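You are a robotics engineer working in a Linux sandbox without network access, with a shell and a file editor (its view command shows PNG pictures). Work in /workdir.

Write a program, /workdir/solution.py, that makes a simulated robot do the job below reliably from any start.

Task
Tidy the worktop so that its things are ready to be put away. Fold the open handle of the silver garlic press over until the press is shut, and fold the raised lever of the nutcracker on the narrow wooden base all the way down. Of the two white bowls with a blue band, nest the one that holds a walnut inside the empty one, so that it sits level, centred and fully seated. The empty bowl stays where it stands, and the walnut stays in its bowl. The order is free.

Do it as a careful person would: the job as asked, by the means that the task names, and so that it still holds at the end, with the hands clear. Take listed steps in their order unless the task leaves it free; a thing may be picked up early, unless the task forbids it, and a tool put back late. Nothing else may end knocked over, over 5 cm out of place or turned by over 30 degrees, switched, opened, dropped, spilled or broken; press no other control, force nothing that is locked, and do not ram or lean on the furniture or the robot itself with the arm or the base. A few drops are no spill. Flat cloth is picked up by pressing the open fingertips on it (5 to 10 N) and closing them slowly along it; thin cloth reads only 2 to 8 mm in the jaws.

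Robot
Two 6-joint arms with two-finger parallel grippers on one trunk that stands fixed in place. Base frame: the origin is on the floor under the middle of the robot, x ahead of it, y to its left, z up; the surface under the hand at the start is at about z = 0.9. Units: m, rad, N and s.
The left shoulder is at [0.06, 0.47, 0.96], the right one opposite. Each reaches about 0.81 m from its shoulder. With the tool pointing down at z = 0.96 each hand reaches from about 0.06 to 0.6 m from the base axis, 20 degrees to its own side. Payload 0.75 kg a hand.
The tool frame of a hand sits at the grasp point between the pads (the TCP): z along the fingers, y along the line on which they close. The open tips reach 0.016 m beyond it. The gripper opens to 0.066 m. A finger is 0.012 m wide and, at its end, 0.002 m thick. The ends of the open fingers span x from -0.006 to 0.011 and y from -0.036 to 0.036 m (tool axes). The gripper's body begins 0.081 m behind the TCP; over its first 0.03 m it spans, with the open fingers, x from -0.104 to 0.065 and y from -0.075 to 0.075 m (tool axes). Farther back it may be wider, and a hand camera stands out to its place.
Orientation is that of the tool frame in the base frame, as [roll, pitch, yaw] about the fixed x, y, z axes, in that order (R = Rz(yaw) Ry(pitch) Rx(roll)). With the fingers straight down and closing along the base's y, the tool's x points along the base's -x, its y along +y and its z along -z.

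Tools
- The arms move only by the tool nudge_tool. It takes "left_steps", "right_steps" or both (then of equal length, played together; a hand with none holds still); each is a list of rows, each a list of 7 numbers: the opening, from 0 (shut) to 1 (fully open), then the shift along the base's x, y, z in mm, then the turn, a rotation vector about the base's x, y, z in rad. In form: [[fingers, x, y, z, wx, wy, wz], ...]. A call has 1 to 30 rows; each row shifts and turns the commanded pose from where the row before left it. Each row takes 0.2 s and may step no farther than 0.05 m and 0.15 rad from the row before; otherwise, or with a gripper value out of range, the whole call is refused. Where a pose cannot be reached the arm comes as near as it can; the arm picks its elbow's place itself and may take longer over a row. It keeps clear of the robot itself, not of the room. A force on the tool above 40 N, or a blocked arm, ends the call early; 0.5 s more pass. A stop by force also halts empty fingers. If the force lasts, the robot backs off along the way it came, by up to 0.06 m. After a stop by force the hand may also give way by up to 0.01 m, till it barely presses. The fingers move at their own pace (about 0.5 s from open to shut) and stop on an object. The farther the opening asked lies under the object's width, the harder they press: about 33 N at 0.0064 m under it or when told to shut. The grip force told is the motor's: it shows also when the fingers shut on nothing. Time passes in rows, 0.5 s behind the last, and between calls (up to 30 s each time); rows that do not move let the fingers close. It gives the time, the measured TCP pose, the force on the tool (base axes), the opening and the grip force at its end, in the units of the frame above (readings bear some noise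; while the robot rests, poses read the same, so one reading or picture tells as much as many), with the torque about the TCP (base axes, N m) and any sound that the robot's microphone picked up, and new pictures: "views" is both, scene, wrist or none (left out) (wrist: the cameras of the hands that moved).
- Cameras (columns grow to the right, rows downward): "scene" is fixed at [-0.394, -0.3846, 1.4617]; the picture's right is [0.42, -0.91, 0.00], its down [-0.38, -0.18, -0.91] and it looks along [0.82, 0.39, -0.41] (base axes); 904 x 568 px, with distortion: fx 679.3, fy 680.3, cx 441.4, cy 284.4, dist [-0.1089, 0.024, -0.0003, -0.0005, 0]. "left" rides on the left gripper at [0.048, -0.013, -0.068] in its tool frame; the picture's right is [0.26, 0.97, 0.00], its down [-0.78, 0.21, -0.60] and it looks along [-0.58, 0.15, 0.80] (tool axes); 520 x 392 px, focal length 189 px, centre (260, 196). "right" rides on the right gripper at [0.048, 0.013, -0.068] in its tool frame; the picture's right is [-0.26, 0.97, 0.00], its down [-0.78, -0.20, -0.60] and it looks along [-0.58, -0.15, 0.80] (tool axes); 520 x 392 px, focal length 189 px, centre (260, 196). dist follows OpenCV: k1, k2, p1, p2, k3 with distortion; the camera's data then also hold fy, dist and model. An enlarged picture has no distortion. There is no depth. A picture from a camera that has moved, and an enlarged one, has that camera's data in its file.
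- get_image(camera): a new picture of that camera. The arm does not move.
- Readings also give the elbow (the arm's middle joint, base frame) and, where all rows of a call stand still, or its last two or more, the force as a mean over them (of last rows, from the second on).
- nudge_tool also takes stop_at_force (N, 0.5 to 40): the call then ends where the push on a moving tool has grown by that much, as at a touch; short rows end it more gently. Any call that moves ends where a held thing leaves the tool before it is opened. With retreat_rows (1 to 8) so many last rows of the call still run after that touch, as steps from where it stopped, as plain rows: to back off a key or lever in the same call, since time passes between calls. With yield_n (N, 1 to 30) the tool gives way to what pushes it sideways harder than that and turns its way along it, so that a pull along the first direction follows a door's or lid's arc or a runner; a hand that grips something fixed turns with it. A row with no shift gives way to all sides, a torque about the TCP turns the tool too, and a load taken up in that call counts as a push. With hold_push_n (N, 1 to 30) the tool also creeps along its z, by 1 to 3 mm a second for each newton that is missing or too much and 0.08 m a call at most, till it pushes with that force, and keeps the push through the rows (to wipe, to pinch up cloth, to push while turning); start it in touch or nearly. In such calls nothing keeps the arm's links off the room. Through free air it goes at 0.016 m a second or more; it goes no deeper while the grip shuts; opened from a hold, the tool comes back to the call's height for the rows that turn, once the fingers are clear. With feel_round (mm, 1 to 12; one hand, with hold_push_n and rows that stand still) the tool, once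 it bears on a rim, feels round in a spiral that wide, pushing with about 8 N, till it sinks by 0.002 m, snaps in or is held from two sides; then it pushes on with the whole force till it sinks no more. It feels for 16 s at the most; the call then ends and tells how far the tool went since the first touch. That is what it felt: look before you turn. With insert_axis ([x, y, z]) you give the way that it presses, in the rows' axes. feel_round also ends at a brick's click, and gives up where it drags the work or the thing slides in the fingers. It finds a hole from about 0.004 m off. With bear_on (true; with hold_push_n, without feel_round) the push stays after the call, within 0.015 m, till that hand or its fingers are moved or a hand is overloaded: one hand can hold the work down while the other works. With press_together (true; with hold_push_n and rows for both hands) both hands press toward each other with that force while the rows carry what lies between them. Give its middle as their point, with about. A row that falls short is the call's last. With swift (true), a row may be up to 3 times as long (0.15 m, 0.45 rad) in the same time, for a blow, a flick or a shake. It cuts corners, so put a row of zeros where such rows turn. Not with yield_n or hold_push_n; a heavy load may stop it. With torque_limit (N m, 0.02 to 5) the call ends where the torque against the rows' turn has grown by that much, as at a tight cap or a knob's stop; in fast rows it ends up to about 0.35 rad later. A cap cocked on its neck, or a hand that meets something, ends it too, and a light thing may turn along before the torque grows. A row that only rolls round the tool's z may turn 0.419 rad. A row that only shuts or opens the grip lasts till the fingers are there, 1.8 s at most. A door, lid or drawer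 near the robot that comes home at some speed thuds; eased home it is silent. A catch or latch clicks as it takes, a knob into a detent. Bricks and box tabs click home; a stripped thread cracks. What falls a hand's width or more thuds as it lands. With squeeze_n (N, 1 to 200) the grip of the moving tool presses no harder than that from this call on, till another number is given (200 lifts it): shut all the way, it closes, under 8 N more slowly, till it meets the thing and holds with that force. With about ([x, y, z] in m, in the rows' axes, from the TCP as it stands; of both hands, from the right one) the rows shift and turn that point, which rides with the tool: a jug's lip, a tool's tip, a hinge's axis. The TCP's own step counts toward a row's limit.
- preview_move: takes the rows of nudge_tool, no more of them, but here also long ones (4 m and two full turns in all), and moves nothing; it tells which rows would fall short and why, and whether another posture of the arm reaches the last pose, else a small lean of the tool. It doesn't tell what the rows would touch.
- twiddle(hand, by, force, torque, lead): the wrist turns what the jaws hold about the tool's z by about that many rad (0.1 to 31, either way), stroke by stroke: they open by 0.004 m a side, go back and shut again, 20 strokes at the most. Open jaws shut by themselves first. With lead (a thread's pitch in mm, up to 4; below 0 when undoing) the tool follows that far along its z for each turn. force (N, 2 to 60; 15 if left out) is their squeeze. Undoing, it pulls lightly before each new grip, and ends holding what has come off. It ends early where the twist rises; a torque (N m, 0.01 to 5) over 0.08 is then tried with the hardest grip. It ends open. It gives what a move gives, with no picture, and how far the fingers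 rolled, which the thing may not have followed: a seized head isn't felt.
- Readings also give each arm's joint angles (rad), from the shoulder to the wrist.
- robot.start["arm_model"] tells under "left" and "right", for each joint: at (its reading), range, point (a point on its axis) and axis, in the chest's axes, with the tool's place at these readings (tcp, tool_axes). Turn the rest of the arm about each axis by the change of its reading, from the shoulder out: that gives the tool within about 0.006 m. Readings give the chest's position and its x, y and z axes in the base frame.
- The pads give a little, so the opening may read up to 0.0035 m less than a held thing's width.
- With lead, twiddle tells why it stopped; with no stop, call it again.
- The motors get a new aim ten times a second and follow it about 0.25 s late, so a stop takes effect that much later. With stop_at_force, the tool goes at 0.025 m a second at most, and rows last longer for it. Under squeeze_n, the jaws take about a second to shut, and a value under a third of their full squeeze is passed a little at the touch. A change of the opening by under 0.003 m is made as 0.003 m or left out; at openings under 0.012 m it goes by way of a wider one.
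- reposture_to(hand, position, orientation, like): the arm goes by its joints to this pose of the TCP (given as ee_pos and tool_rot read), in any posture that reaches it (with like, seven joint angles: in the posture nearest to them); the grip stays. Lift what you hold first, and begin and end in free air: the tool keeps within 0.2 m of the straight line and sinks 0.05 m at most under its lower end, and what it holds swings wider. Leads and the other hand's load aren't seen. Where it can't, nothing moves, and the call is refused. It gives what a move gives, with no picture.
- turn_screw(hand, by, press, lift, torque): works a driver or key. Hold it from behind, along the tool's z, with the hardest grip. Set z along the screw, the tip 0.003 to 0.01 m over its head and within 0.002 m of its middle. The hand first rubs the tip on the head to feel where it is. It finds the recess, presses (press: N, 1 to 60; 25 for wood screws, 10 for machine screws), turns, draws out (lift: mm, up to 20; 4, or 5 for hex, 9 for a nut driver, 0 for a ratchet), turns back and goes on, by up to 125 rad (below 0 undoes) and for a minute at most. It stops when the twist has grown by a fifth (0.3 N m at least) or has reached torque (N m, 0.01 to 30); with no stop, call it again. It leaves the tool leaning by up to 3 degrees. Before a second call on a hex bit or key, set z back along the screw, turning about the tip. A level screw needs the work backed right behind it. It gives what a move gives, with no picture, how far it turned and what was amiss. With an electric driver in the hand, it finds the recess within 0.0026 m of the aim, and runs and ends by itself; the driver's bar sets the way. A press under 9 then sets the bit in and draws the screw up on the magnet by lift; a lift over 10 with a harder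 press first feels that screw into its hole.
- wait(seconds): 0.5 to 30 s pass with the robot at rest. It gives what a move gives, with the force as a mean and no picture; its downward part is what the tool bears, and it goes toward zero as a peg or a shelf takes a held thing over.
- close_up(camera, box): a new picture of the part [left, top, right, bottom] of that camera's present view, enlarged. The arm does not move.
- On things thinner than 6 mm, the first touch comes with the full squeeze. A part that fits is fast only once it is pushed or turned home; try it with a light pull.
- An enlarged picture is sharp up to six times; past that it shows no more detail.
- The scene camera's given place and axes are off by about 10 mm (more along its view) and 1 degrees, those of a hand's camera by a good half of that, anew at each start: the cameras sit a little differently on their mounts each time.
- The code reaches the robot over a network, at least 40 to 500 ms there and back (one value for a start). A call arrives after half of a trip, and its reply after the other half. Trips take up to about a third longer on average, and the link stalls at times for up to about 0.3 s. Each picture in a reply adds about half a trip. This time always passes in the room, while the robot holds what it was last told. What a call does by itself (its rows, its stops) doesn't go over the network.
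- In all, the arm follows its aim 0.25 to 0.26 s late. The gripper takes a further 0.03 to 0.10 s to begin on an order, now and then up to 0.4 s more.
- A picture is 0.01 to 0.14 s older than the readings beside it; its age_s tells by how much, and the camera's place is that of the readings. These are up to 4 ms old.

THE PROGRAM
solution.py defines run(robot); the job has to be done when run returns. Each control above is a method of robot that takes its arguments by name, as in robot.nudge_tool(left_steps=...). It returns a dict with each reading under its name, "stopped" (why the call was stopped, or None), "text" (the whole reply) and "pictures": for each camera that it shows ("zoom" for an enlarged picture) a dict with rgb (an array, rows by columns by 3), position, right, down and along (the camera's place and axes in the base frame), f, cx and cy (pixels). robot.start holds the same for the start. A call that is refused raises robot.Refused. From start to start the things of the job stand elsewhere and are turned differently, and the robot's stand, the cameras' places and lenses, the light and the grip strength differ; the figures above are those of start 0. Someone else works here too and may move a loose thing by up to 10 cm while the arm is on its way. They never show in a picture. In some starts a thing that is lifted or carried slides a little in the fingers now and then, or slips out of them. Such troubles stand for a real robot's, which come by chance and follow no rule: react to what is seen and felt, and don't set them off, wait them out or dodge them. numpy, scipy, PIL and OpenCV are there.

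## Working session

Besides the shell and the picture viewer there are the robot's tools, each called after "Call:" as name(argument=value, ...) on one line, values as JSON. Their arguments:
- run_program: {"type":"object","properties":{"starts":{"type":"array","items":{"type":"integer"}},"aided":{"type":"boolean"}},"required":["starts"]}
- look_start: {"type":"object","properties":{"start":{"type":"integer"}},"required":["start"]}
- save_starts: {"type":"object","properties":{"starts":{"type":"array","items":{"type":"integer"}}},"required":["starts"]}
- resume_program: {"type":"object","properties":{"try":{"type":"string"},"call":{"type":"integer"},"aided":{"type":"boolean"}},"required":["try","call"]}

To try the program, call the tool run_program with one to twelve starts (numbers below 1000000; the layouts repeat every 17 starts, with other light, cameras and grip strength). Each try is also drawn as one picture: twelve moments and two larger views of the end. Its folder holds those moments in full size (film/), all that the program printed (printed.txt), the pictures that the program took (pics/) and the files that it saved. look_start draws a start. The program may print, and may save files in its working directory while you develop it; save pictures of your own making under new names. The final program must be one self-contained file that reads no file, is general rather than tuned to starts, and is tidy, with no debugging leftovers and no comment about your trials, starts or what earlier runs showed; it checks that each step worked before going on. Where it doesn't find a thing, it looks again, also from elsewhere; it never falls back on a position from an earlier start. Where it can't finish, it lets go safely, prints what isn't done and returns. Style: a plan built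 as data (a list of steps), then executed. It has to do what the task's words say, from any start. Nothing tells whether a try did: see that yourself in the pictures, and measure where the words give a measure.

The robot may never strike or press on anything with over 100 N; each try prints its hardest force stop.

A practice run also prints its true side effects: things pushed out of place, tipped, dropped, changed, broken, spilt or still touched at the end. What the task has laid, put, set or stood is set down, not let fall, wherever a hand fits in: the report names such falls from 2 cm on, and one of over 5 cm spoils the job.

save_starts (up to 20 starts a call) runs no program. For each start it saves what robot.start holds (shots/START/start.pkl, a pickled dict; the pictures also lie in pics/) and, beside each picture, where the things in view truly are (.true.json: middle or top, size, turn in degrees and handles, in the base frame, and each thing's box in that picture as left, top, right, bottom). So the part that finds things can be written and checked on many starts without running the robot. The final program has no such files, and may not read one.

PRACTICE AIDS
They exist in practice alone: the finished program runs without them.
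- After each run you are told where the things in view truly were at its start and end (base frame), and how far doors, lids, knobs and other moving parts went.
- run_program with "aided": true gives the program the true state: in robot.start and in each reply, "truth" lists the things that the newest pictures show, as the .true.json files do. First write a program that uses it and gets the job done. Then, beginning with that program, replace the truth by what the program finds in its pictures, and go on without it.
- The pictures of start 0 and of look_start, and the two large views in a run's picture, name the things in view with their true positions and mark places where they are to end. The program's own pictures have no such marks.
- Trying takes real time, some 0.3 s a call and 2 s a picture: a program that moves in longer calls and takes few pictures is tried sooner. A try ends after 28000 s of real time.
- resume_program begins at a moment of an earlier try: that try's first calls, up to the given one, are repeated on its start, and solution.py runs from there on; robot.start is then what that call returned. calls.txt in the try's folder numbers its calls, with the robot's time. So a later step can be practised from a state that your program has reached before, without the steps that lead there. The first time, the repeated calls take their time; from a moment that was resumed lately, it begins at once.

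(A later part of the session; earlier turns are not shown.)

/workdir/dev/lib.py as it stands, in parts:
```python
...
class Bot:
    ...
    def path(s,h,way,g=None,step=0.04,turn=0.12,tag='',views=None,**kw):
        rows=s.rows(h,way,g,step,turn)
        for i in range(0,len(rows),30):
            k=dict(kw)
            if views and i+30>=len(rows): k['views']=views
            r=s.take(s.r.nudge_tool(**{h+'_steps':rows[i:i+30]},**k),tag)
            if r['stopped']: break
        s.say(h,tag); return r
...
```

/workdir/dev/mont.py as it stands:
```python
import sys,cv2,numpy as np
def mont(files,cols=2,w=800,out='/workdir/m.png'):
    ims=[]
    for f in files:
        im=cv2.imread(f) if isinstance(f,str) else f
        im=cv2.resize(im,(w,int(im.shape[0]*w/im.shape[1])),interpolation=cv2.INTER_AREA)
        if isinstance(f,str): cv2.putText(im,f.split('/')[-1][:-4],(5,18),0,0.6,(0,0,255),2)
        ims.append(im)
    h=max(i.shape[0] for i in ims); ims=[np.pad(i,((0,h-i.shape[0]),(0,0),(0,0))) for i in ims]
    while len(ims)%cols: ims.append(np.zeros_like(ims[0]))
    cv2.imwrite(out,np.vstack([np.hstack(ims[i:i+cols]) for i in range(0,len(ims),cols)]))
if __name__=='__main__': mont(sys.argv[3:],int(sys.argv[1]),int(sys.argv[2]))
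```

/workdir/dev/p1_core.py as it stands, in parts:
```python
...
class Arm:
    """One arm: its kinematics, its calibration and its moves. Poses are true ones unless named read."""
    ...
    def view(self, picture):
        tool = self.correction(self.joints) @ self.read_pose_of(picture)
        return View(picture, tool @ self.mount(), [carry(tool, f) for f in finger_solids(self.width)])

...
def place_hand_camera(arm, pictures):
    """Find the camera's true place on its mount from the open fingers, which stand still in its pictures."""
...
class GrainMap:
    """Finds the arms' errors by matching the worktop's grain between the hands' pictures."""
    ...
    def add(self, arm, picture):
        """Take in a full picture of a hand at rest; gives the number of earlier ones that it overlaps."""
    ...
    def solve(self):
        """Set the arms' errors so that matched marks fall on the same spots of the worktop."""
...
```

View /workdir/m.png

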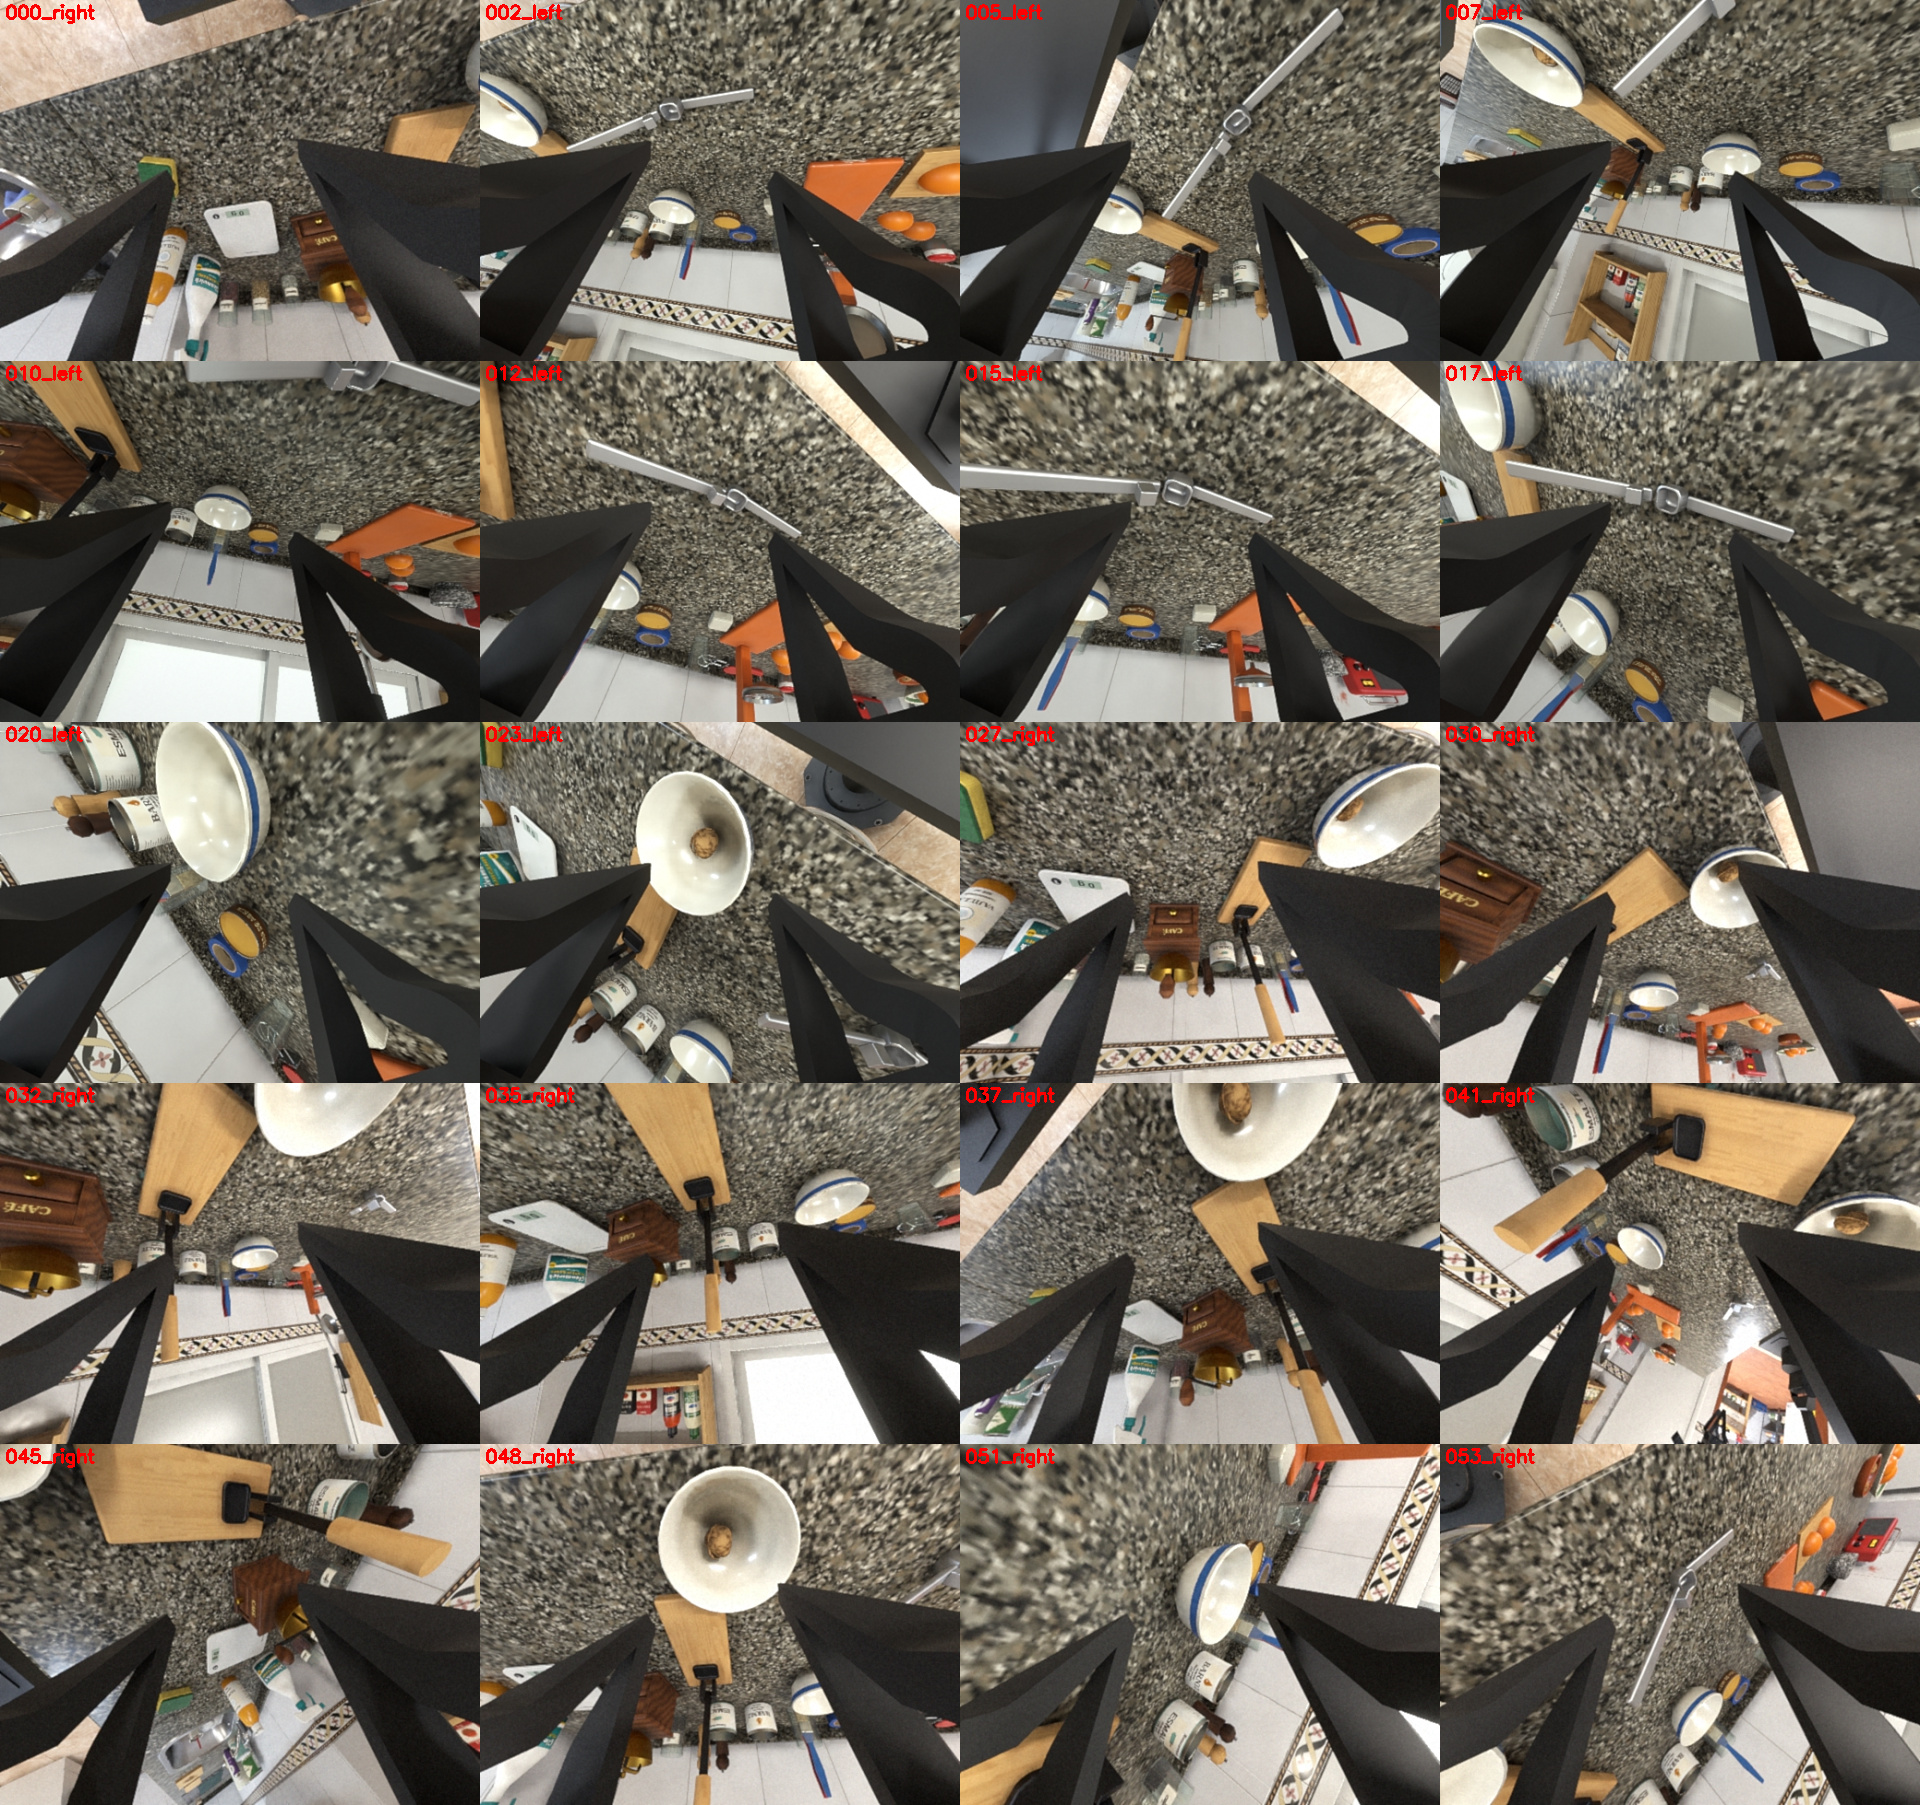

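Call:
run_program(starts=[102,103,104,105,106,107,108,109], aided=true)

```text
start 102: the program crashed; ended at 0 s after 0 calls; force stops 0; side effects: nutcracker lever was not taken as far as it goes; picture: runs/009_start102/film.png
truly, at the start (base frame, m): garlic press handle middle [0.351, -0.066, 0.966], turned to 150.0 degrees (shut 0.0, open 150.0); nutcracker lever middle [0.569, -0.37, 1.105], turned to -79.9 degrees (shut -80.0, open 7.0); bowl middle [0.287, -0.305, 0.935], turned -90.0 degrees; bowl top [0.631, -0.101, 0.904], turned -74.0 degrees; walnut middle [0.286, -0.316, 0.918], turned -91.0 degrees; lever nutcracker middle [0.491, -0.37, 0.936], turned -90.0 degrees; coffee mill crank middle [0.61, -0.602, 1.103], turned to 0.0 degrees (shut 0.0, open 360.0); orange half middle [0.576, 0.522, 0.931], turned -50.0 degrees; small beech board middle [0.576, 0.57, 0.906], turned -87.0 degrees; orange half middle [0.576, 0.618, 0.931], turned -90.0 degrees; coffee mill middle [0.68, -0.59, 0.99], turned -80.0 degrees
truly, at the end (base frame, m): garlic press handle middle [0.351, -0.066, 0.966], turned to 150.0 degrees (shut 0.0, open 150.0); nutcracker lever middle [0.569, -0.37, 1.105], turned to -79.9 degrees (shut -80.0, open 7.0); bowl middle [0.287, -0.305, 0.935], turned -90.0 degrees; bowl top [0.631, -0.101, 0.904], turned -74.0 degrees; walnut middle [0.286, -0.316, 0.918], turned -91.0 degrees; lever nutcracker middle [0.491, -0.37, 0.936], turned -90.0 degrees; coffee mill crank middle [0.61, -0.602, 1.103], turned to 0.0 degrees (shut 0.0, open 360.0); orange half middle [0.576, 0.522, 0.931], turned -50.0 degrees; small beech board middle [0.576, 0.57, 0.906], turned -87.0 degrees; orange half middle [0.576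, 0.618, 0.931], turned -90.0 degrees; coffee mill middle [0.68, -0.59, 0.99], turned -80.0 degrees
truly, parts that move: garlic press handle turns from 0 (shut) to 150 (open) degrees: 150 at the start, 150 to 150 on the way, 150 at the end; nutcracker lever turns from -80 (shut) to 7 (open) degrees: -79.9 at the start, -79.9 to -79.9 on the way, -79.9 at the end; coffee mill crank turns from 0 (shut) to 360 (open) degrees: 0 at the start, 0 to 0 on the way, 0 at the end
Traceback (most recent call last):
  File "/workdir/dev/collect.py", line 21, in run
    arms=[Arm(robot,'left'),Arm(robot,'right')]; g=GrainMap(arms); data=[]; M=model(robot.start); balls=np.vstack(list(M.values()))
                                                                              ~~~~~^^^^^^^^^^^^^
  File "/workdir/dev/collect.py", line 13, in model
    B=np.array(T['bowl']['centre'])*[1,1,0]
               ~~~~~~~~~^^^^^^^^^^
KeyError: 'centre'

start 103: the program ran to its end; ended at 91 s after 42 calls; force stops 0; side effects: nutcracker lever was not taken as far as it goes; picture: runs/009_start103/film.png
truly, at the start (base frame, m): garlic press handle middle [0.49, -0.012, 0.966], turned to 150.0 degrees (shut 0.0, open 150.0); nutcracker lever middle [0.708, -0.316, 1.105], turned to -79.9 degrees (shut -80.0, open 7.0); bowl middle [0.427, -0.251, 0.935], turned -90.0 degrees; walnut middle [0.426, -0.262, 0.918], turned -91.0 degrees; coffee mill crank middle [0.71, -0.502, 1.103], turned to 0.0 degrees (shut 0.0, open 360.0); lever nutcracker middle [0.63, -0.316, 0.936], turned -90.0 degrees
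truly, at the end (base frame, m): garlic press handle middle [0.49, -0.012, 0.966], turned to 150.0 degrees (shut 0.0, open 150.0); nutcracker lever middle [0.708, -0.316, 1.105], turned to -79.9 degrees (shut -80.0, open 7.0); bowl middle [0.427, -0.251, 0.935], turned -90.0 degrees; walnut middle [0.426, -0.262, 0.918], turned -91.0 degrees; coffee mill crank middle [0.71, -0.502, 1.103], turned to 0.0 degrees (shut 0.0, open 360.0); lever nutcracker middle [0.63, -0.316, 0.936], turned -90.0 degrees
truly, parts that move: garlic press handle turns from 0 (shut) to 150 (open) degrees: 150 at the start, 150 to 150 on the way, 150 at the end; nutcracker lever turns from -80 (shut) to 7 (open) degrees: -79.9 at the start, -79.9 to -79.9 on the way, -79.9 at the end; coffee mill crank turns from 0 (shut) to 360 (open) degrees: 0 at the start, 0 to 0 on the way, 0 at the end; top linen drawer slides from 0 (shut) to 400 (open) mm: 0 at the start, 0 to 0 on the way, 0 at the end; coffee mill drawer slides from 0 (shut) to 75 (open) mm: 0 at the start, 0 to 0 on the way, 0 at the end
left [0, 1, 2, 2, 3, 5] [-0.   0.2  0.1  3.5  0.2 -0.5] [ 46.9 -10.2 -66.8]
G 5 2.68 [0.41 0.07 1.06] [ 2. -1.  1.] [-0.3  0.2 -0.3]
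G 6 2.73 [0.5  0.14 1.07] [ 2. -0.  5.] [-0.6 -0.3 -0.3]
E 4 2.1 [ 0.49 -0.05  1.08] [ 1. -3.  9.] [-0.8 -0.2 -0.7]
B 0 2.34 [ 0.37 -0.17  1.05] [ 1. -2.  8.] [-0.3 -0.4  0.6]
right [0, 1, 4, 6, 5, 4] [ 0.  -0.1 -0.1  1.  -1.   1.2] [ 52.5  12.3 -69. ]
N 3 2.47 [ 0.58 -0.33  1.17] [ 0. -2.  5.] [-0.2 -1.4 -0.6]
N 5 2.54 [ 0.52 -0.37  1.17] [ 2. -1. -1.] [0.1 0.2 0.1]
B 5 2.74 [ 0.42 -0.28  1.08] [-3. -1.  8.] [ 0.6 -0.6  0.3]
E 5 2.54 [ 0.58 -0.19  1.05] [4. 2. 8.] [ 0.8 -0.6  0.2]
G 6 2.58 [0.44 0.02 1.08] [-0.  3.  5.] [ 0.2 -0.2  0.2]

start 104: the program ran to its end; ended at 82 s after 40 calls; force stops 0; side effects: nutcracker lever was not taken as far as it goes; picture: runs/009_start104/film.png
truly, at the start (base frame, m): garlic press handle middle [0.44, 0.047, 0.966], turned to 150.0 degrees (shut 0.0, open 150.0); nutcracker lever middle [0.658, -0.257, 1.105], turned to -79.9 degrees (shut -80.0, open 7.0); bowl middle [0.377, -0.192, 0.935], turned -90.0 degrees; coffee mill crank middle [0.66, -0.452, 1.103], turned to 0.0 degrees (shut 0.0, open 360.0); walnut middle [0.376, -0.203, 0.918], turned -91.0 degrees; garlic press middle [0.44, 0.192, 0.914], turned -90.0 degrees; sponge middle [0.48, -0.78, 0.916]; lever nutcracker middle [0.58, -0.257, 0.936], turned -90.0 degrees
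truly, at the end (base frame, m): garlic press handle middle [0.44, 0.047, 0.966], turned to 150.0 degrees (shut 0.0, open 150.0); nutcracker lever middle [0.658, -0.257, 1.105], turned to -79.9 degrees (shut -80.0, open 7.0); bowl middle [0.377, -0.192, 0.935], turned -90.0 degrees; coffee mill crank middle [0.66, -0.452, 1.103], turned to 0.0 degrees (shut 0.0, open 360.0); walnut middle [0.376, -0.203, 0.918], turned -91.0 degrees; garlic press middle [0.44, 0.192, 0.914], turned -90.0 degrees; lever nutcracker middle [0.58, -0.257, 0.936], turned -90.0 degrees; sponge middle [0.48, -0.78, 0.916]
truly, parts that move: garlic press handle turns from 0 (shut) to 150 (open) degrees: 150 at the start, 150 to 150 on the way, 150 at the end; nutcracker lever turns from -80 (shut) to 7 (open) degrees: -79.9 at the start, -79.9 to -79.9 on the way, -79.9 at the end; coffee mill crank turns from 0 (shut) to 360 (open) degrees: 0 at the start, 0 to 0 on the way, 0 at the end; top linen drawer slides from 0 (shut) to 400 (open) mm: 0 at the start, 0 to 0 on the way, 0 at the end; coffee mill drawer slides from 0 (shut) to 75 (open) mm: 0 at the start, 0 to 0 on the way, 0 at the end
left [0, 1, 2, 2, 4, 5] [ 0.  -0.3 -0.2  4.3 -0.5 -1.3] [ 48.7 -13.1 -63.2]
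G 6 2.69 [0.38 0.13 1.07] [-0. -0. -2.] [-0.3  0.5 -0.5]
G 6 2.74 [0.44 0.2  1.07] [-3.  1. 15.] [-1.5 -1.5 -0.2]
E 6 2.3 [0.53 0.02 1.08] [ 2. -1. 10.] [-1.5 -0.8 -0.4]
B 3 2.55 [ 0.33 -0.1   1.04] [ 1. -1.  0.] [-0.4  0.2 -0.3]
right [0, 1, 6, 6, 5, 6] [ 0.  -0.1  0.2 -1.4  1.9 -1.5] [ 42.7  10.4 -56.8]
N 6 2.61 [ 0.52 -0.29  1.18] [ 1. -1.  6.] [-0.  -1.2 -0.2]
N 6 2.56 [ 0.46 -0.32  1.18] [-7. -1. 12.] [ 0.6 -1.4 -0.1]
B 6 2.71 [ 0.37 -0.23  1.09] [-1.  1. -3.] [-0.2  0.9 -0. ]
E 6 2.51 [ 0.56 -0.1   1.06] [3. 3. 8.] [ 0.9 -0.7  0.2]
G 6 2.59 [0.38 0.06 1.08] [1. 1. 2.] [-0.1  0.1 -0. ]

start 105: the program ran to its end; ended at 90 s after 43 calls; force stops 0; side effects: nutcracker lever was not taken as far as it goes; picture: runs/009_start105/film.png
truly, at the start (base frame, m): garlic press handle middle [0.39, 0.0, 0.966], turned to 150.0 degrees (shut 0.0, open 150.0); nutcracker lever middle [0.608, -0.304, 1.105], turned to -79.9 degrees (shut -80.0, open 7.0); bowl middle [0.327, -0.239, 0.935], turned -90.0 degrees; coffee mill crank middle [0.61, -0.502, 1.103], turned to 0.0 degrees (shut 0.0, open 360.0); walnut middle [0.326, -0.25, 0.918], turned -91.0 degrees; lever nutcracker middle [0.53, -0.304, 0.936], turned -90.0 degrees; orange half middle [0.615, 0.588, 0.931], turned -50.0 degrees; coffee mill middle [0.68, -0.49, 0.99], turned -80.0 degrees; garlic press middle [0.39, 0.145, 0.914], turned -90.0 degrees; small beech board middle [0.615, 0.636, 0.906], turned -87.0 degrees; coffee mill drawer middle [0.67, -0.492, 0.929], slid to 0.0 (shut 0.0, open 0.075); orange half middle [0.615, 0.684, 0.931], turned -90.0 degrees; kitchen scale tare button middle [0.564, -0.745, 0.919], slid to -0.0 (shut 0.0, open 0.002)
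truly, at the end (base frame, m): garlic press handle middle [0.39, 0.0, 0.966], turned to 150.0 degrees (shut 0.0, open 150.0); nutcracker lever middle [0.608, -0.304, 1.105], turned to -79.9 degrees (shut -80.0, open 7.0); bowl middle [0.327, -0.239, 0.935], turned -90.0 degrees; coffee mill crank middle [0.61, -0.502, 1.103], turned to 0.0 degrees (shut 0.0, open 360.0); walnut middle [0.326, -0.25, 0.918], turned -91.0 degrees; lever nutcracker middle [0.53, -0.304, 0.936], turned -90.0 degrees; coffee mill middle [0.68, -0.49, 0.99], turned -80.0 degrees; garlic press middle [0.39, 0.145, 0.914], turned -90.0 degrees; coffee mill drawer middle [0.67, -0.492, 0.929], slid to 0.0 (shut 0.0, open 0.075)
truly, parts that move: garlic press handle turns from 0 (shut) to 150 (open) degrees: 150 at the start, 150 to 150 on the way, 150 at the end; nutcracker lever turns from -80 (shut) to 7 (open) degrees: -79.9 at the start, -79.9 to -79.9 on the way, -79.9 at the end; coffee mill crank turns from 0 (shut) to 360 (open) degrees: 0 at the start, 0 to 0 on the way, 0 at the end; coffee mill drawer slides from 0 (shut) to 75 (open) mm: 0 at the start, 0 to 0 on the way, 0 at the end; kitchen scale tare button slides from 0 (shut) to 2 (open) mm: -0 at the start, -0 to -0 on the way, -0 at the end; top linen drawer slides from 0 (shut) to 400 (open) mm: 0 at the start, 0 to 0 on the way, 0 at the end
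left [0, 1, 2, 2, 3, 5] [ 0.  -0.2  0.4  2.3 -1.3 -0.9] [ 39.1  -6.1 -62.8]
G 6 2.67 [0.34 0.08 1.09] [-0.  1. -1.] [-0.4  0.1 -0.3]
G 6 2.72 [0.4  0.15 1.08] [ 0.  3. 16.] [-1.1 -1.1  0.1]
E 6 2.64 [0.46 0.08 1.07] [ 1. -1.  6.] [-0.6 -0.2 -0.2]
B 0 2.5 [ 0.28 -0.15  1.05] [-0. -1.  8.] [-1.3  0.1 -0.6]
right [0, 2, 4, 5, 4, 6] [ 0.4 -0.2  0.3 -1.2 -0.6 -1.3] [ 50.5   8.6 -71.5]
N 6 2.6 [ 0.48 -0.32  1.17] [-0. -2. -2.] [-0.3 -0.7 -0.4]
N 6 2.57 [ 0.42 -0.36  1.17] [ 2. -1. -4.] [0.2 0.8 0.2]
B 6 2.72 [ 0.33 -0.27  1.08] [ 0.  2. -4.] [-0.6  0.7  0.2]
E 6 2.41 [ 0.42 -0.01  1.11] [3. 1. 8.] [ 0.8 -0.3  0.1]
G 6 2.62 [0.37 0.02 1.08] [0. 2. 5.] [0.8 0.3 0.4]

start 106: the program ran to its end; ended at 95 s after 43 calls; force stops 0; side effects: nutcracker lever was not taken as far as it goes; picture: runs/009_start106/film.png
truly, at the start (base frame, m): garlic press handle middle [0.44, 0.027, 0.966], turned to 150.0 degrees (shut 0.0, open 150.0); nutcracker lever middle [0.658, -0.277, 1.105], turned to -79.9 degrees (shut -80.0, open 7.0); bowl middle [0.377, -0.212, 0.935], turned -90.0 degrees; walnut middle [0.376, -0.223, 0.918], turned -91.0 degrees; coffee mill crank middle [0.66, -0.452, 1.103], turned to 0.0 degrees (shut 0.0, open 360.0); lever nutcracker middle [0.58, -0.277, 0.936], turned -90.0 degrees; garlic press middle [0.44, 0.172, 0.914], turned -90.0 degrees; sponge middle [0.48, -0.78, 0.916]
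truly, at the end (base frame, m): garlic press handle middle [0.44, 0.027, 0.966], turned to 150.0 degrees (shut 0.0, open 150.0); nutcracker lever middle [0.658, -0.277, 1.105], turned to -79.9 degrees (shut -80.0, open 7.0); bowl middle [0.377, -0.212, 0.935], turned -90.0 degrees; walnut middle [0.376, -0.223, 0.918], turned -91.0 degrees; coffee mill crank middle [0.66, -0.452, 1.103], turned to 0.0 degrees (shut 0.0, open 360.0); garlic press middle [0.44, 0.172, 0.914], turned -90.0 degrees; lever nutcracker middle [0.58, -0.277, 0.936], turned -90.0 degrees; sponge middle [0.48, -0.78, 0.916]
truly, parts that move: garlic press handle turns from 0 (shut) to 150 (open) degrees: 150 at the start, 150 to 150 on the way, 150 at the end; nutcracker lever turns from -80 (shut) to 7 (open) degrees: -79.9 at the start, -79.9 to -79.9 on the way, -79.9 at the end; coffee mill crank turns from 0 (shut) to 360 (open) degrees: 0 at the start, 0 to 0 on the way, 0 at the end; top linen drawer slides from 0 (shut) to 400 (open) mm: 0 at the start, 0 to 0 on the way, 0 at the end; coffee mill drawer slides from 0 (shut) to 75 (open) mm: 0 at the start, 0 to 0 on the way, 0 at the end
left [0, 1, 2, 2, 3, 5] [ 0.   0.   0.3 -2.3 -0.6  2.1] [ 44.7 -16.6 -68.7]
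G 6 2.69 [0.39 0.12 1.08] [ 1. -2. -0.] [-0.3 -0.  -0.5]
G 6 2.74 [0.44 0.18 1.06] [-2.  3. 18.] [-1.5 -1.7 -0.3]
E 6 2.2 [0.54 0.03 1.11] [ 1. -1.  8.] [-0.9 -0.7 -0.6]
B 3 2.55 [ 0.33 -0.13  1.04] [-0.  0.  2.] [-0.4  0.4 -0.6]
right [0, 2, 6, 6, 6, 6] [ 0.6  0.1 -0.4 -1.1 -0.7  2. ] [ 48.3  11.5 -71.1]
N 5 2.6 [ 0.53 -0.3   1.17] [ 1. -1. -2.] [-0.3 -0.6 -0.5]
N 5 2.57 [ 0.47 -0.34  1.17] [ 2. -2. -2.] [0.3 0.5 0.4]
B 6 2.72 [ 0.37 -0.25  1.08] [ 0. -2. -3.] [-0.2  1.   0.1]
E 5 2.55 [ 0.55 -0.14  1.06] [ 4. -0.  4.] [ 0.4 -0.1  0.1]
G 6 2.59 [0.39 0.05 1.07] [ 1. -1.  5.] [0.  0.2 0.2]

start 107: the program ran to its end; ended at 104 s after 43 calls; force stops 0; side effects: nutcracker lever was not taken as far as it goes; picture: runs/009_start107/film.png
truly, at the start (base frame, m): garlic press handle middle [0.39, 0.077, 0.966], turned to 150.0 degrees (shut 0.0, open 150.0); nutcracker lever middle [0.608, -0.227, 1.105], turned to -79.9 degrees (shut -80.0, open 7.0); bowl middle [0.327, -0.162, 0.935], turned -90.0 degrees; coffee mill crank middle [0.61, -0.402, 1.103], turned to 0.0 degrees (shut 0.0, open 360.0); garlic press middle [0.39, 0.222, 0.914], turned -90.0 degrees; sponge middle [0.43, -0.73, 0.916]; walnut middle [0.326, -0.173, 0.918], turned -91.0 degrees; kitchen scale tare button middle [0.564, -0.645, 0.919], slid to -0.0 (shut 0.0, open 0.002); lever nutcracker middle [0.53, -0.227, 0.936], turned -90.0 degrees; coffee mill middle [0.68, -0.39, 0.99], turned -80.0 degrees; orange half middle [0.615, 0.665, 0.931], turned -50.0 degrees; coffee mill drawer middle [0.67, -0.392, 0.929], slid to 0.0 (shut 0.0, open 0.075); kitchen scale middle [0.65, -0.59, 0.909], turned -90.0 degrees
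truly, at the end (base frame, m): garlic press handle middle [0.39, 0.077, 0.966], turned to 150.0 degrees (shut 0.0, open 150.0); nutcracker lever middle [0.608, -0.227, 1.105], turned to -79.9 degrees (shut -80.0, open 7.0); bowl middle [0.327, -0.162, 0.935], turned -90.0 degrees; coffee mill crank middle [0.61, -0.402, 1.103], turned to 0.0 degrees (shut 0.0, open 360.0); garlic press middle [0.39, 0.222, 0.914], turned -90.0 degrees; sponge middle [0.43, -0.73, 0.916]; walnut middle [0.326, -0.173, 0.918], turned -91.0 degrees; kitchen scale tare button middle [0.564, -0.645, 0.919], slid to -0.0 (shut 0.0, open 0.002); lever nutcracker middle [0.53, -0.227, 0.936], turned -90.0 degrees; coffee mill middle [0.68, -0.39, 0.99], turned -80.0 degrees; orange half middle [0.615, 0.665, 0.931], turned -50.0 degrees; coffee mill drawer middle [0.67, -0.392, 0.929], slid to 0.0 (shut 0.0, open 0.075); kitchen scale middle [0.65, -0.59, 0.909], turned -90.0 degrees
truly, parts that move: garlic press handle turns from 0 (shut) to 150 (open) degrees: 150 at the start, 150 to 150 on the way, 150 at the end; nutcracker lever turns from -80 (shut) to 7 (open) degrees: -79.9 at the start, -79.9 to -79.9 on the way, -79.9 at the end; coffee mill crank turns from 0 (shut) to 360 (open) degrees: 0 at the start, 0 to 0 on the way, 0 at the end; kitchen scale tare button slides from 0 (shut) to 2 (open) mm: -0 at the start, -0 to -0 on the way, -0 at the end; coffee mill drawer slides from 0 (shut) to 75 (open) mm: 0 at the start, 0 to 0 on the way, 0 at the end
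left [0, 1, 2, 2, 3, 5] [ 0.   0.5 -0.5 -6.7 -0.4  1. ] [ 56.2 -14.1 -74.2]
G 6 2.69 [0.34 0.16 1.06] [-1.  2. 13.] [-1.8 -0.9 -0.4]
G 6 2.75 [0.39 0.22 1.05] [-3.  1. 11.] [-1.  -1.5 -0.5]
E 6 2.6 [0.46 0.05 1.06] [ 1. -1.  5.] [-0.9 -0.3 -0.4]
B 4 2.57 [ 0.3  -0.09  1.05] [ 0. -0.  1.] [-0.4  0.5 -0.6]
right [1, 2, 3, 5, 3, 6] [-0.7 -0.1  0.2  3.6 -1.9  2.1] [ 47.   12.9 -60.9]
N 3 2.63 [ 0.46 -0.28  1.16] [-5. -2. 11.] [ 0.4 -2.  -0.6]
N 5 2.57 [ 0.45 -0.25  1.18] [-1. -1.  4.] [ 1.2 -0.7  0.2]
B 6 2.7 [ 0.32 -0.2   1.09] [-4. -2.  8.] [ 1.1 -0.4  0.4]
E 5 2.6 [ 0.45 -0.07  1.07] [2. 2. 8.] [ 1.3 -0.7  0. ]
G 6 2.56 [0.35 0.04 1.1 ] [1. 1. 5.] [ 0.3 -0.4 -0.1]

start 108: the program ran to its end; ended at 95 s after 42 calls; force stops 0; side effects: nutcracker lever was not taken as far as it goes; picture: runs/009_start108/film.png
truly, at the start (base frame, m): garlic press handle middle [0.44, 0.155, 0.966], turned to 150.0 degrees (shut 0.0, open 150.0); nutcracker lever middle [0.658, -0.149, 1.105], turned to -79.9 degrees (shut -80.0, open 7.0); bowl middle [0.377, -0.084, 0.935], turned -90.0 degrees; garlic press middle [0.44, 0.3, 0.914], turned -90.0 degrees; sponge middle [0.48, -0.68, 0.916]; coffee mill crank middle [0.66, -0.352, 1.103], turned to 0.0 degrees (shut 0.0, open 360.0)
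truly, at the end (base frame, m): garlic press handle middle [0.44, 0.155, 0.966], turned to 150.0 degrees (shut 0.0, open 150.0); nutcracker lever middle [0.658, -0.149, 1.105], turned to -79.9 degrees (shut -80.0, open 7.0); bowl middle [0.377, -0.084, 0.935], turned -90.0 degrees; garlic press middle [0.44, 0.3, 0.914], turned -90.0 degrees; sponge middle [0.48, -0.68, 0.916]; coffee mill crank middle [0.66, -0.352, 1.103], turned to 0.0 degrees (shut 0.0, open 360.0); kitchen scale tare button middle [0.614, -0.595, 0.919], slid to -0.0 (shut 0.0, open 0.002)
truly, parts that move: garlic press handle turns from 0 (shut) to 150 (open) degrees: 150 at the start, 150 to 150 on the way, 150 at the end; nutcracker lever turns from -80 (shut) to 7 (open) degrees: -79.9 at the start, -79.9 to -79.9 on the way, -79.9 at the end; coffee mill crank turns from 0 (shut) to 360 (open) degrees: 0 at the start, 0 to 0 on the way, 0 at the end; top linen drawer slides from 0 (shut) to 400 (open) mm: 0 at the start, 0 to 0 on the way, 0 at the end; kitchen scale tare button slides from 0 (shut) to 2 (open) mm: -0 at the start, -0 to -0 on the way, -0 at the end; coffee mill drawer slides from 0 (shut) to 75 (open) mm: 0 at the start, 0 to 0 on the way, 0 at the end
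left [0, 1, 2, 2, 3, 5] [-0.  -0.6  0.7 -1.   2.9  0.2] [ 39.3  -9.3 -68.8]
G 5 2.69 [0.38 0.24 1.07] [-2.  4. 10.] [-1.1 -1.4  0. ]
G 6 2.74 [0.42 0.3  1.06] [-1.  1. 11.] [-0.8 -1.6  0.1]
E 6 2.65 [0.55 0.19 1.06] [-0. -0.  5.] [-0.8 -0.8 -0.5]
B 4 2.64 [ 0.34 -0.02  1.06] [ 0. -0.  1.] [-1.1  0.3 -0.5]
right [0, 1, 4, 4, 5, 5] [ 1.5 -0.3  0.2 -1.7 -2.2 -0.6] [ 52.6   7.8 -70. ]
N 4 2.54 [ 0.49 -0.23  1.19] [-5. -4. 17.] [ 0.9 -2.6 -0.4]
N 6 2.55 [ 0.46 -0.18  1.17] [0. 1. 4.] [0.6 0.2 0.2]
B 6 2.7 [ 0.37 -0.11  1.08] [-2.  1. -0.] [0.2 0.7 0.6]
E 6 2.16 [0.52 0.02 1.05] [ 4. -0.  8.] [ 0.6 -0.3 -0.2]
G 6 2.43 [0.36 0.11 1.06] [2. 2. 2.] [ 0.  -0.1 -0.1]

start 109: the program ran to its end; ended at 100 s after 41 calls; force stops 0; side effects: nutcracker lever was not taken as far as it goes; picture: runs/009_start109/film.png
truly, at the start (base frame, m): garlic press handle middle [0.44, 0.077, 0.966], turned to 150.0 degrees (shut 0.0, open 150.0); nutcracker lever middle [0.658, -0.227, 1.105], turned to -79.9 degrees (shut -80.0, open 7.0); bowl middle [0.377, -0.162, 0.935], turned -90.0 degrees; coffee mill crank middle [0.66, -0.402, 1.103], turned to 0.0 degrees (shut 0.0, open 360.0); garlic press middle [0.44, 0.222, 0.914], turned -90.0 degrees; walnut middle [0.376, -0.173, 0.918], turned -91.0 degrees; sponge middle [0.48, -0.73, 0.916]; kitchen scale tare button middle [0.614, -0.645, 0.919], slid to -0.0 (shut 0.0, open 0.002); lever nutcracker middle [0.58, -0.227, 0.936], turned -90.0 degrees
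truly, at the end (base frame, m): garlic press handle middle [0.44, 0.077, 0.966], turned to 150.0 degrees (shut 0.0, open 150.0); nutcracker lever middle [0.658, -0.227, 1.105], turned to -79.9 degrees (shut -80.0, open 7.0); bowl middle [0.377, -0.162, 0.935], turned -90.0 degrees; coffee mill crank middle [0.66, -0.402, 1.103], turned to 0.0 degrees (shut 0.0, open 360.0); walnut middle [0.376, -0.173, 0.918], turned -91.0 degrees; garlic press middle [0.44, 0.222, 0.914], turned -90.0 degrees; sponge middle [0.48, -0.73, 0.916]; kitchen scale tare button middle [0.614, -0.645, 0.919], slid to -0.0 (shut 0.0, open 0.002); lever nutcracker middle [0.58, -0.227, 0.936], turned -90.0 degrees
truly, parts that move: garlic press handle turns from 0 (shut) to 150 (open) degrees: 150 at the start, 150 to 150 on the way, 150 at the end; nutcracker lever turns from -80 (shut) to 7 (open) degrees: -79.9 at the start, -79.9 to -79.9 on the way, -79.9 at the end; coffee mill crank turns from 0 (shut) to 360 (open) degrees: 0 at the start, 0 to 0 on the way, 0 at the end; kitchen scale tare button slides from 0 (shut) to 2 (open) mm: -0 at the start, -0 to -0 on the way, -0 at the end; top linen drawer slides from 0 (shut) to 400 (open) mm: 0 at the start, 0 to 0 on the way, 0 at the end; coffee mill drawer slides from 0 (shut) to 75 (open) mm: 0 at the start, 0 to 0 on the way, 0 at the end
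left [0, 1, 2, 2, 3, 5] [-0.   0.4 -0.   0.6 -3.6 -0.9] [ 50.8 -16.7 -69.3]
G 6 2.69 [0.39 0.16 1.07] [2. 1. 1.] [-0.4 -0.1  0. ]
G 6 2.74 [0.44 0.23 1.06] [-1.  1. 15.] [-1.  -1.7 -0.1]
E 6 2.62 [0.58 0.2  1.06] [ 3. -3.  4.] [-1.  -0.8  0. ]
B 6 2.57 [ 0.34 -0.09  1.05] [ 4. -1.  1.] [-0.1  0.3  0.1]
right [1, 2, 6, 6, 6, 6] [-1.2 -0.6  0.6  1.3 -0.1 -2.6] [ 49.4  14.7 -74.6]
N 5 2.58 [ 0.52 -0.27  1.15] [-5. -4. 17.] [ 0.7 -2.7 -0.5]
N 5 2.57 [ 0.5  -0.25  1.16] [ 0. -0.  2.] [ 1.3 -0.5  0. ]
B 6 2.62 [ 0.34 -0.21  1.06] [-2. -0.  9.] [ 1.4 -0.8  0.4]
E 6 1.99 [0.43 0.04 1.12] [2. 3. 7.] [ 0.9 -0.2  0.5]
G 6 2.56 [0.4  0.05 1.1 ] [2. 0. 3.] [ 0.1 -0.1 -0.1]
```

```bash
cd /workdir
cat > dev/ds.py <<'EOF'
import sys,pickle,glob,os; sys.path.insert(0,'/workdir/dev')
from p1_core import *
def load(d,ViewCls=None,survey_only=False):
    start,data=pickle.load(open(d+'/data.pkl','rb'))
    class R: pass
    R.start=start; arms={h:Arm(R,h) for h in('left','right')}; c=d+('/cal_s.pkl' if survey_only else '/cal.pkl')
    if not os.path.exists(c):
        g=GrainMap(list(arms.values()))
        for h,a in arms.items():
            place_hand_camera(a,[p for s,p,r,t in data if s==h and t=='survey'])
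            for s,p,a.reply,t in [x for x in data if x[0]==h and (x[3]=='survey' or not survey_only)]: g.add(a,p); g.solve()
        pickle.dump({h:(a.placed_mount,a.errors) for h,a in arms.items()},open(c,'wb'))
    for h,v in pickle.load(open(c,'rb')).items(): arms[h].placed_mount,arms[h].errors=v
    V=[]
    for s,p,r,t in data:
        arms[s].reply=r; v=arms[s].view(p); v.tag,v.side=t,s; V.append(v)
    T=start['truth']; T=T if isinstance(T,list) else T['things']
    B=np.array([t for t in T if t['name']=='bowl' and 'centre' in t][0]['centre'])*[1,1,0]
    return arms,V,dict(B=B,N=B+[.306,-.065,.962],G=B+[.063,.3,.931])
RUNS=sorted(os.path.dirname(f) for f in glob.glob('/workdir/runs/00[89]_*/data.pkl'))
if __name__=='__main__':
    np.set_printoptions(precision=2,suppress=True,linewidth=160)
    for d in RUNS:
        A,V,T=load(d); A2,V2,_=load(d,survey_only=True)
        print(d[-3:],[np.r_[np.degrees(a.errors[:6]),a.errors[6:9]*1000].round(1) for a in A.values()])
        print('   survey-only diff mm',np.array([np.linalg.norm(a.origin-b.origin)*1000 for a,b in zip(V,V2) if a.tag!='survey']).round(1))
EOF
python3 dev/ds.py
cat > dev/f1.py <<'EOF'
from ds import *
from mont import mont
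ims=[]
for d in RUNS:
    A,V,T=load(d)
    for v in [V[2],V[7]]:
        g=np.log(v.grey+12); gx,gy=cv2.Sobel(g,5,1,0,ksize=1),cv2.Sobel(g,5,0,1,ksize=1)
        a,b,c=[cv2.GaussianBlur(x,(0,0),1.3) for x in(gx*gx,gx*gy,gy*gy)]
        l=np.sqrt(np.maximum((a+c)/2-np.sqrt((a-c)**2/4+b*b),0))
        ref=np.percentile(l[v.open_area>0],70); print(d[-3:],round(float(ref),3),v.rgb[l>ref].mean(0).round(),end=' | ')
        ims+=[v.rgb[:200,:,::-1],cv2.cvtColor(np.clip(l/ref*200,0,255).astype(np.uint8),8)[:200]]
    print()
mont(ims,4,480)
EOF
python3 dev/f1.py
```

```text
100 [array([ 0.1,  0.2, -0.3, -1.4,  0.4, -1.3,  0.3, -0.6, -0.4]), array([ 0.8, -0.1, -0.2, -1.2, -1.4,  1.9, -0.3,  0.6, -1.1])]
   survey-only diff mm [2.2 2.1 2.5 2.4 1.9 2.2 1.9 2.1 2.3]
101 [array([-1.1, -0.3,  0.2,  5. , -2.7, -2.7,  0.3,  2. ,  0.3]), array([-0.3, -0.1, -0.1, -0.8,  0.2, -1.3, -0.3, -2. , -0.5])]
   survey-only diff mm [1.2 1.  1.2 1.4 1.8 1.5 1.8 1.8 1.8]
103 [array([-1.4,  0.3, -0. ,  3.4,  0.3, -0.4,  0.6,  1.9,  3.3]), array([ 0. ,  0.2, -0.4,  0.9, -1. ,  1.2, -0.6, -1.9, -0.2])]
   survey-only diff mm [0.9 0.8 1.  0.9 1.3 1.3 1.1 1.  1. ]
104 [array([-0.8, -0.2, -0.1,  4.1, -0.8, -1.1,  0.4,  2.3,  0.3]), array([ 0.1,  0.5, -0.2, -1.5,  2. , -1.5, -0.4, -2.3,  2.7])]
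   survey-only diff mm [1.3 1.2 0.9 0.9 2.7 2.8 2.5 1.8 1.6]
105 [array([-0.7, -0.1,  0.3,  2.3, -1.2, -0.9,  0.5,  1.6,  1.4]), array([ 0.5,  0.6, -0.3, -1.5, -0.6, -1.4, -0.5, -1.6,  3.3])]
   survey-only diff mm [1.8 1.6 1.6 2.1 5.8 5.2 5.  4.9 4.9]
106 [array([ 0.5,  0.1,  0.3, -2.1, -0.6,  2. ,  0.1, -0.6,  2.1]), array([ 0.6,  0.3, -0.5, -1.2, -0.7,  2.1, -0.1,  0.6, -0.6])]
   survey-only diff mm [1.6 1.4 2.  2.4 1.6 1.4 1.4 1.4 1.5]
107 [array([ 1.5,  1.1, -0.8, -6.6, -0.1,  0.8, -0.9,  0.3,  1.7]), array([-0.7,  0. , -0.2,  3.4, -1.6,  2.1,  0.9, -0.3,  1.9])]
   survey-only diff mm [3.7 3.3 5.  4.9 4.2 4.6 3.6 4.9 4.7]
108 [array([-0.7, -0.2,  0.8, -1.1,  2.7,  0.2,  1. ,  0.3,  2. ]), array([ 1.7,  0.1,  0. , -1.8, -2.2, -0.6, -1. , -0.3,  0.7])]
   survey-only diff mm [1.8 1.9 2.2 2.3 2.1 1.9 1.7 1.6 1.6]
109 [array([ 0.4, -0.2,  0.3,  0.8, -3.6, -1. , -0.7,  0.9,  0.6]), array([-1.1, -0.1,  0.2,  1.1, -0.1, -2.6,  0.7, -0.9,  0.6])]
   survey-only diff mm [2.6 2.2 3.2 3.2 2.2 2.2 2.1 2.  1.9]
100 0.176 [96. 87. 74.] | 100 0.155 [93. 85. 72.] | 
101 0.158 [100.  95.  83.] | 101 0.151 [89. 85. 74.] | 
103 0.108 [91. 82. 65.] | 103 0.102 [94. 84. 65.] | 
104 0.124 [92. 84. 71.] | 104 0.118 [89. 81. 68.] | 
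105 0.14 [110.  99.  84.] | 105 0.112 [84. 74. 63.] | 
106 0.137 [106.  98.  82.] | 106 0.125 [99. 92. 77.] | 
107 0.206 [105.  99.  83.] | 107 0.18 [90. 85. 72.] | 
108 0.102 [96. 93. 82.] | 108 0.095 [85. 82. 72.] | 
109 0.213 [109. 103.  91.] | 109 0.179 [103.  98.  86.] | 
```

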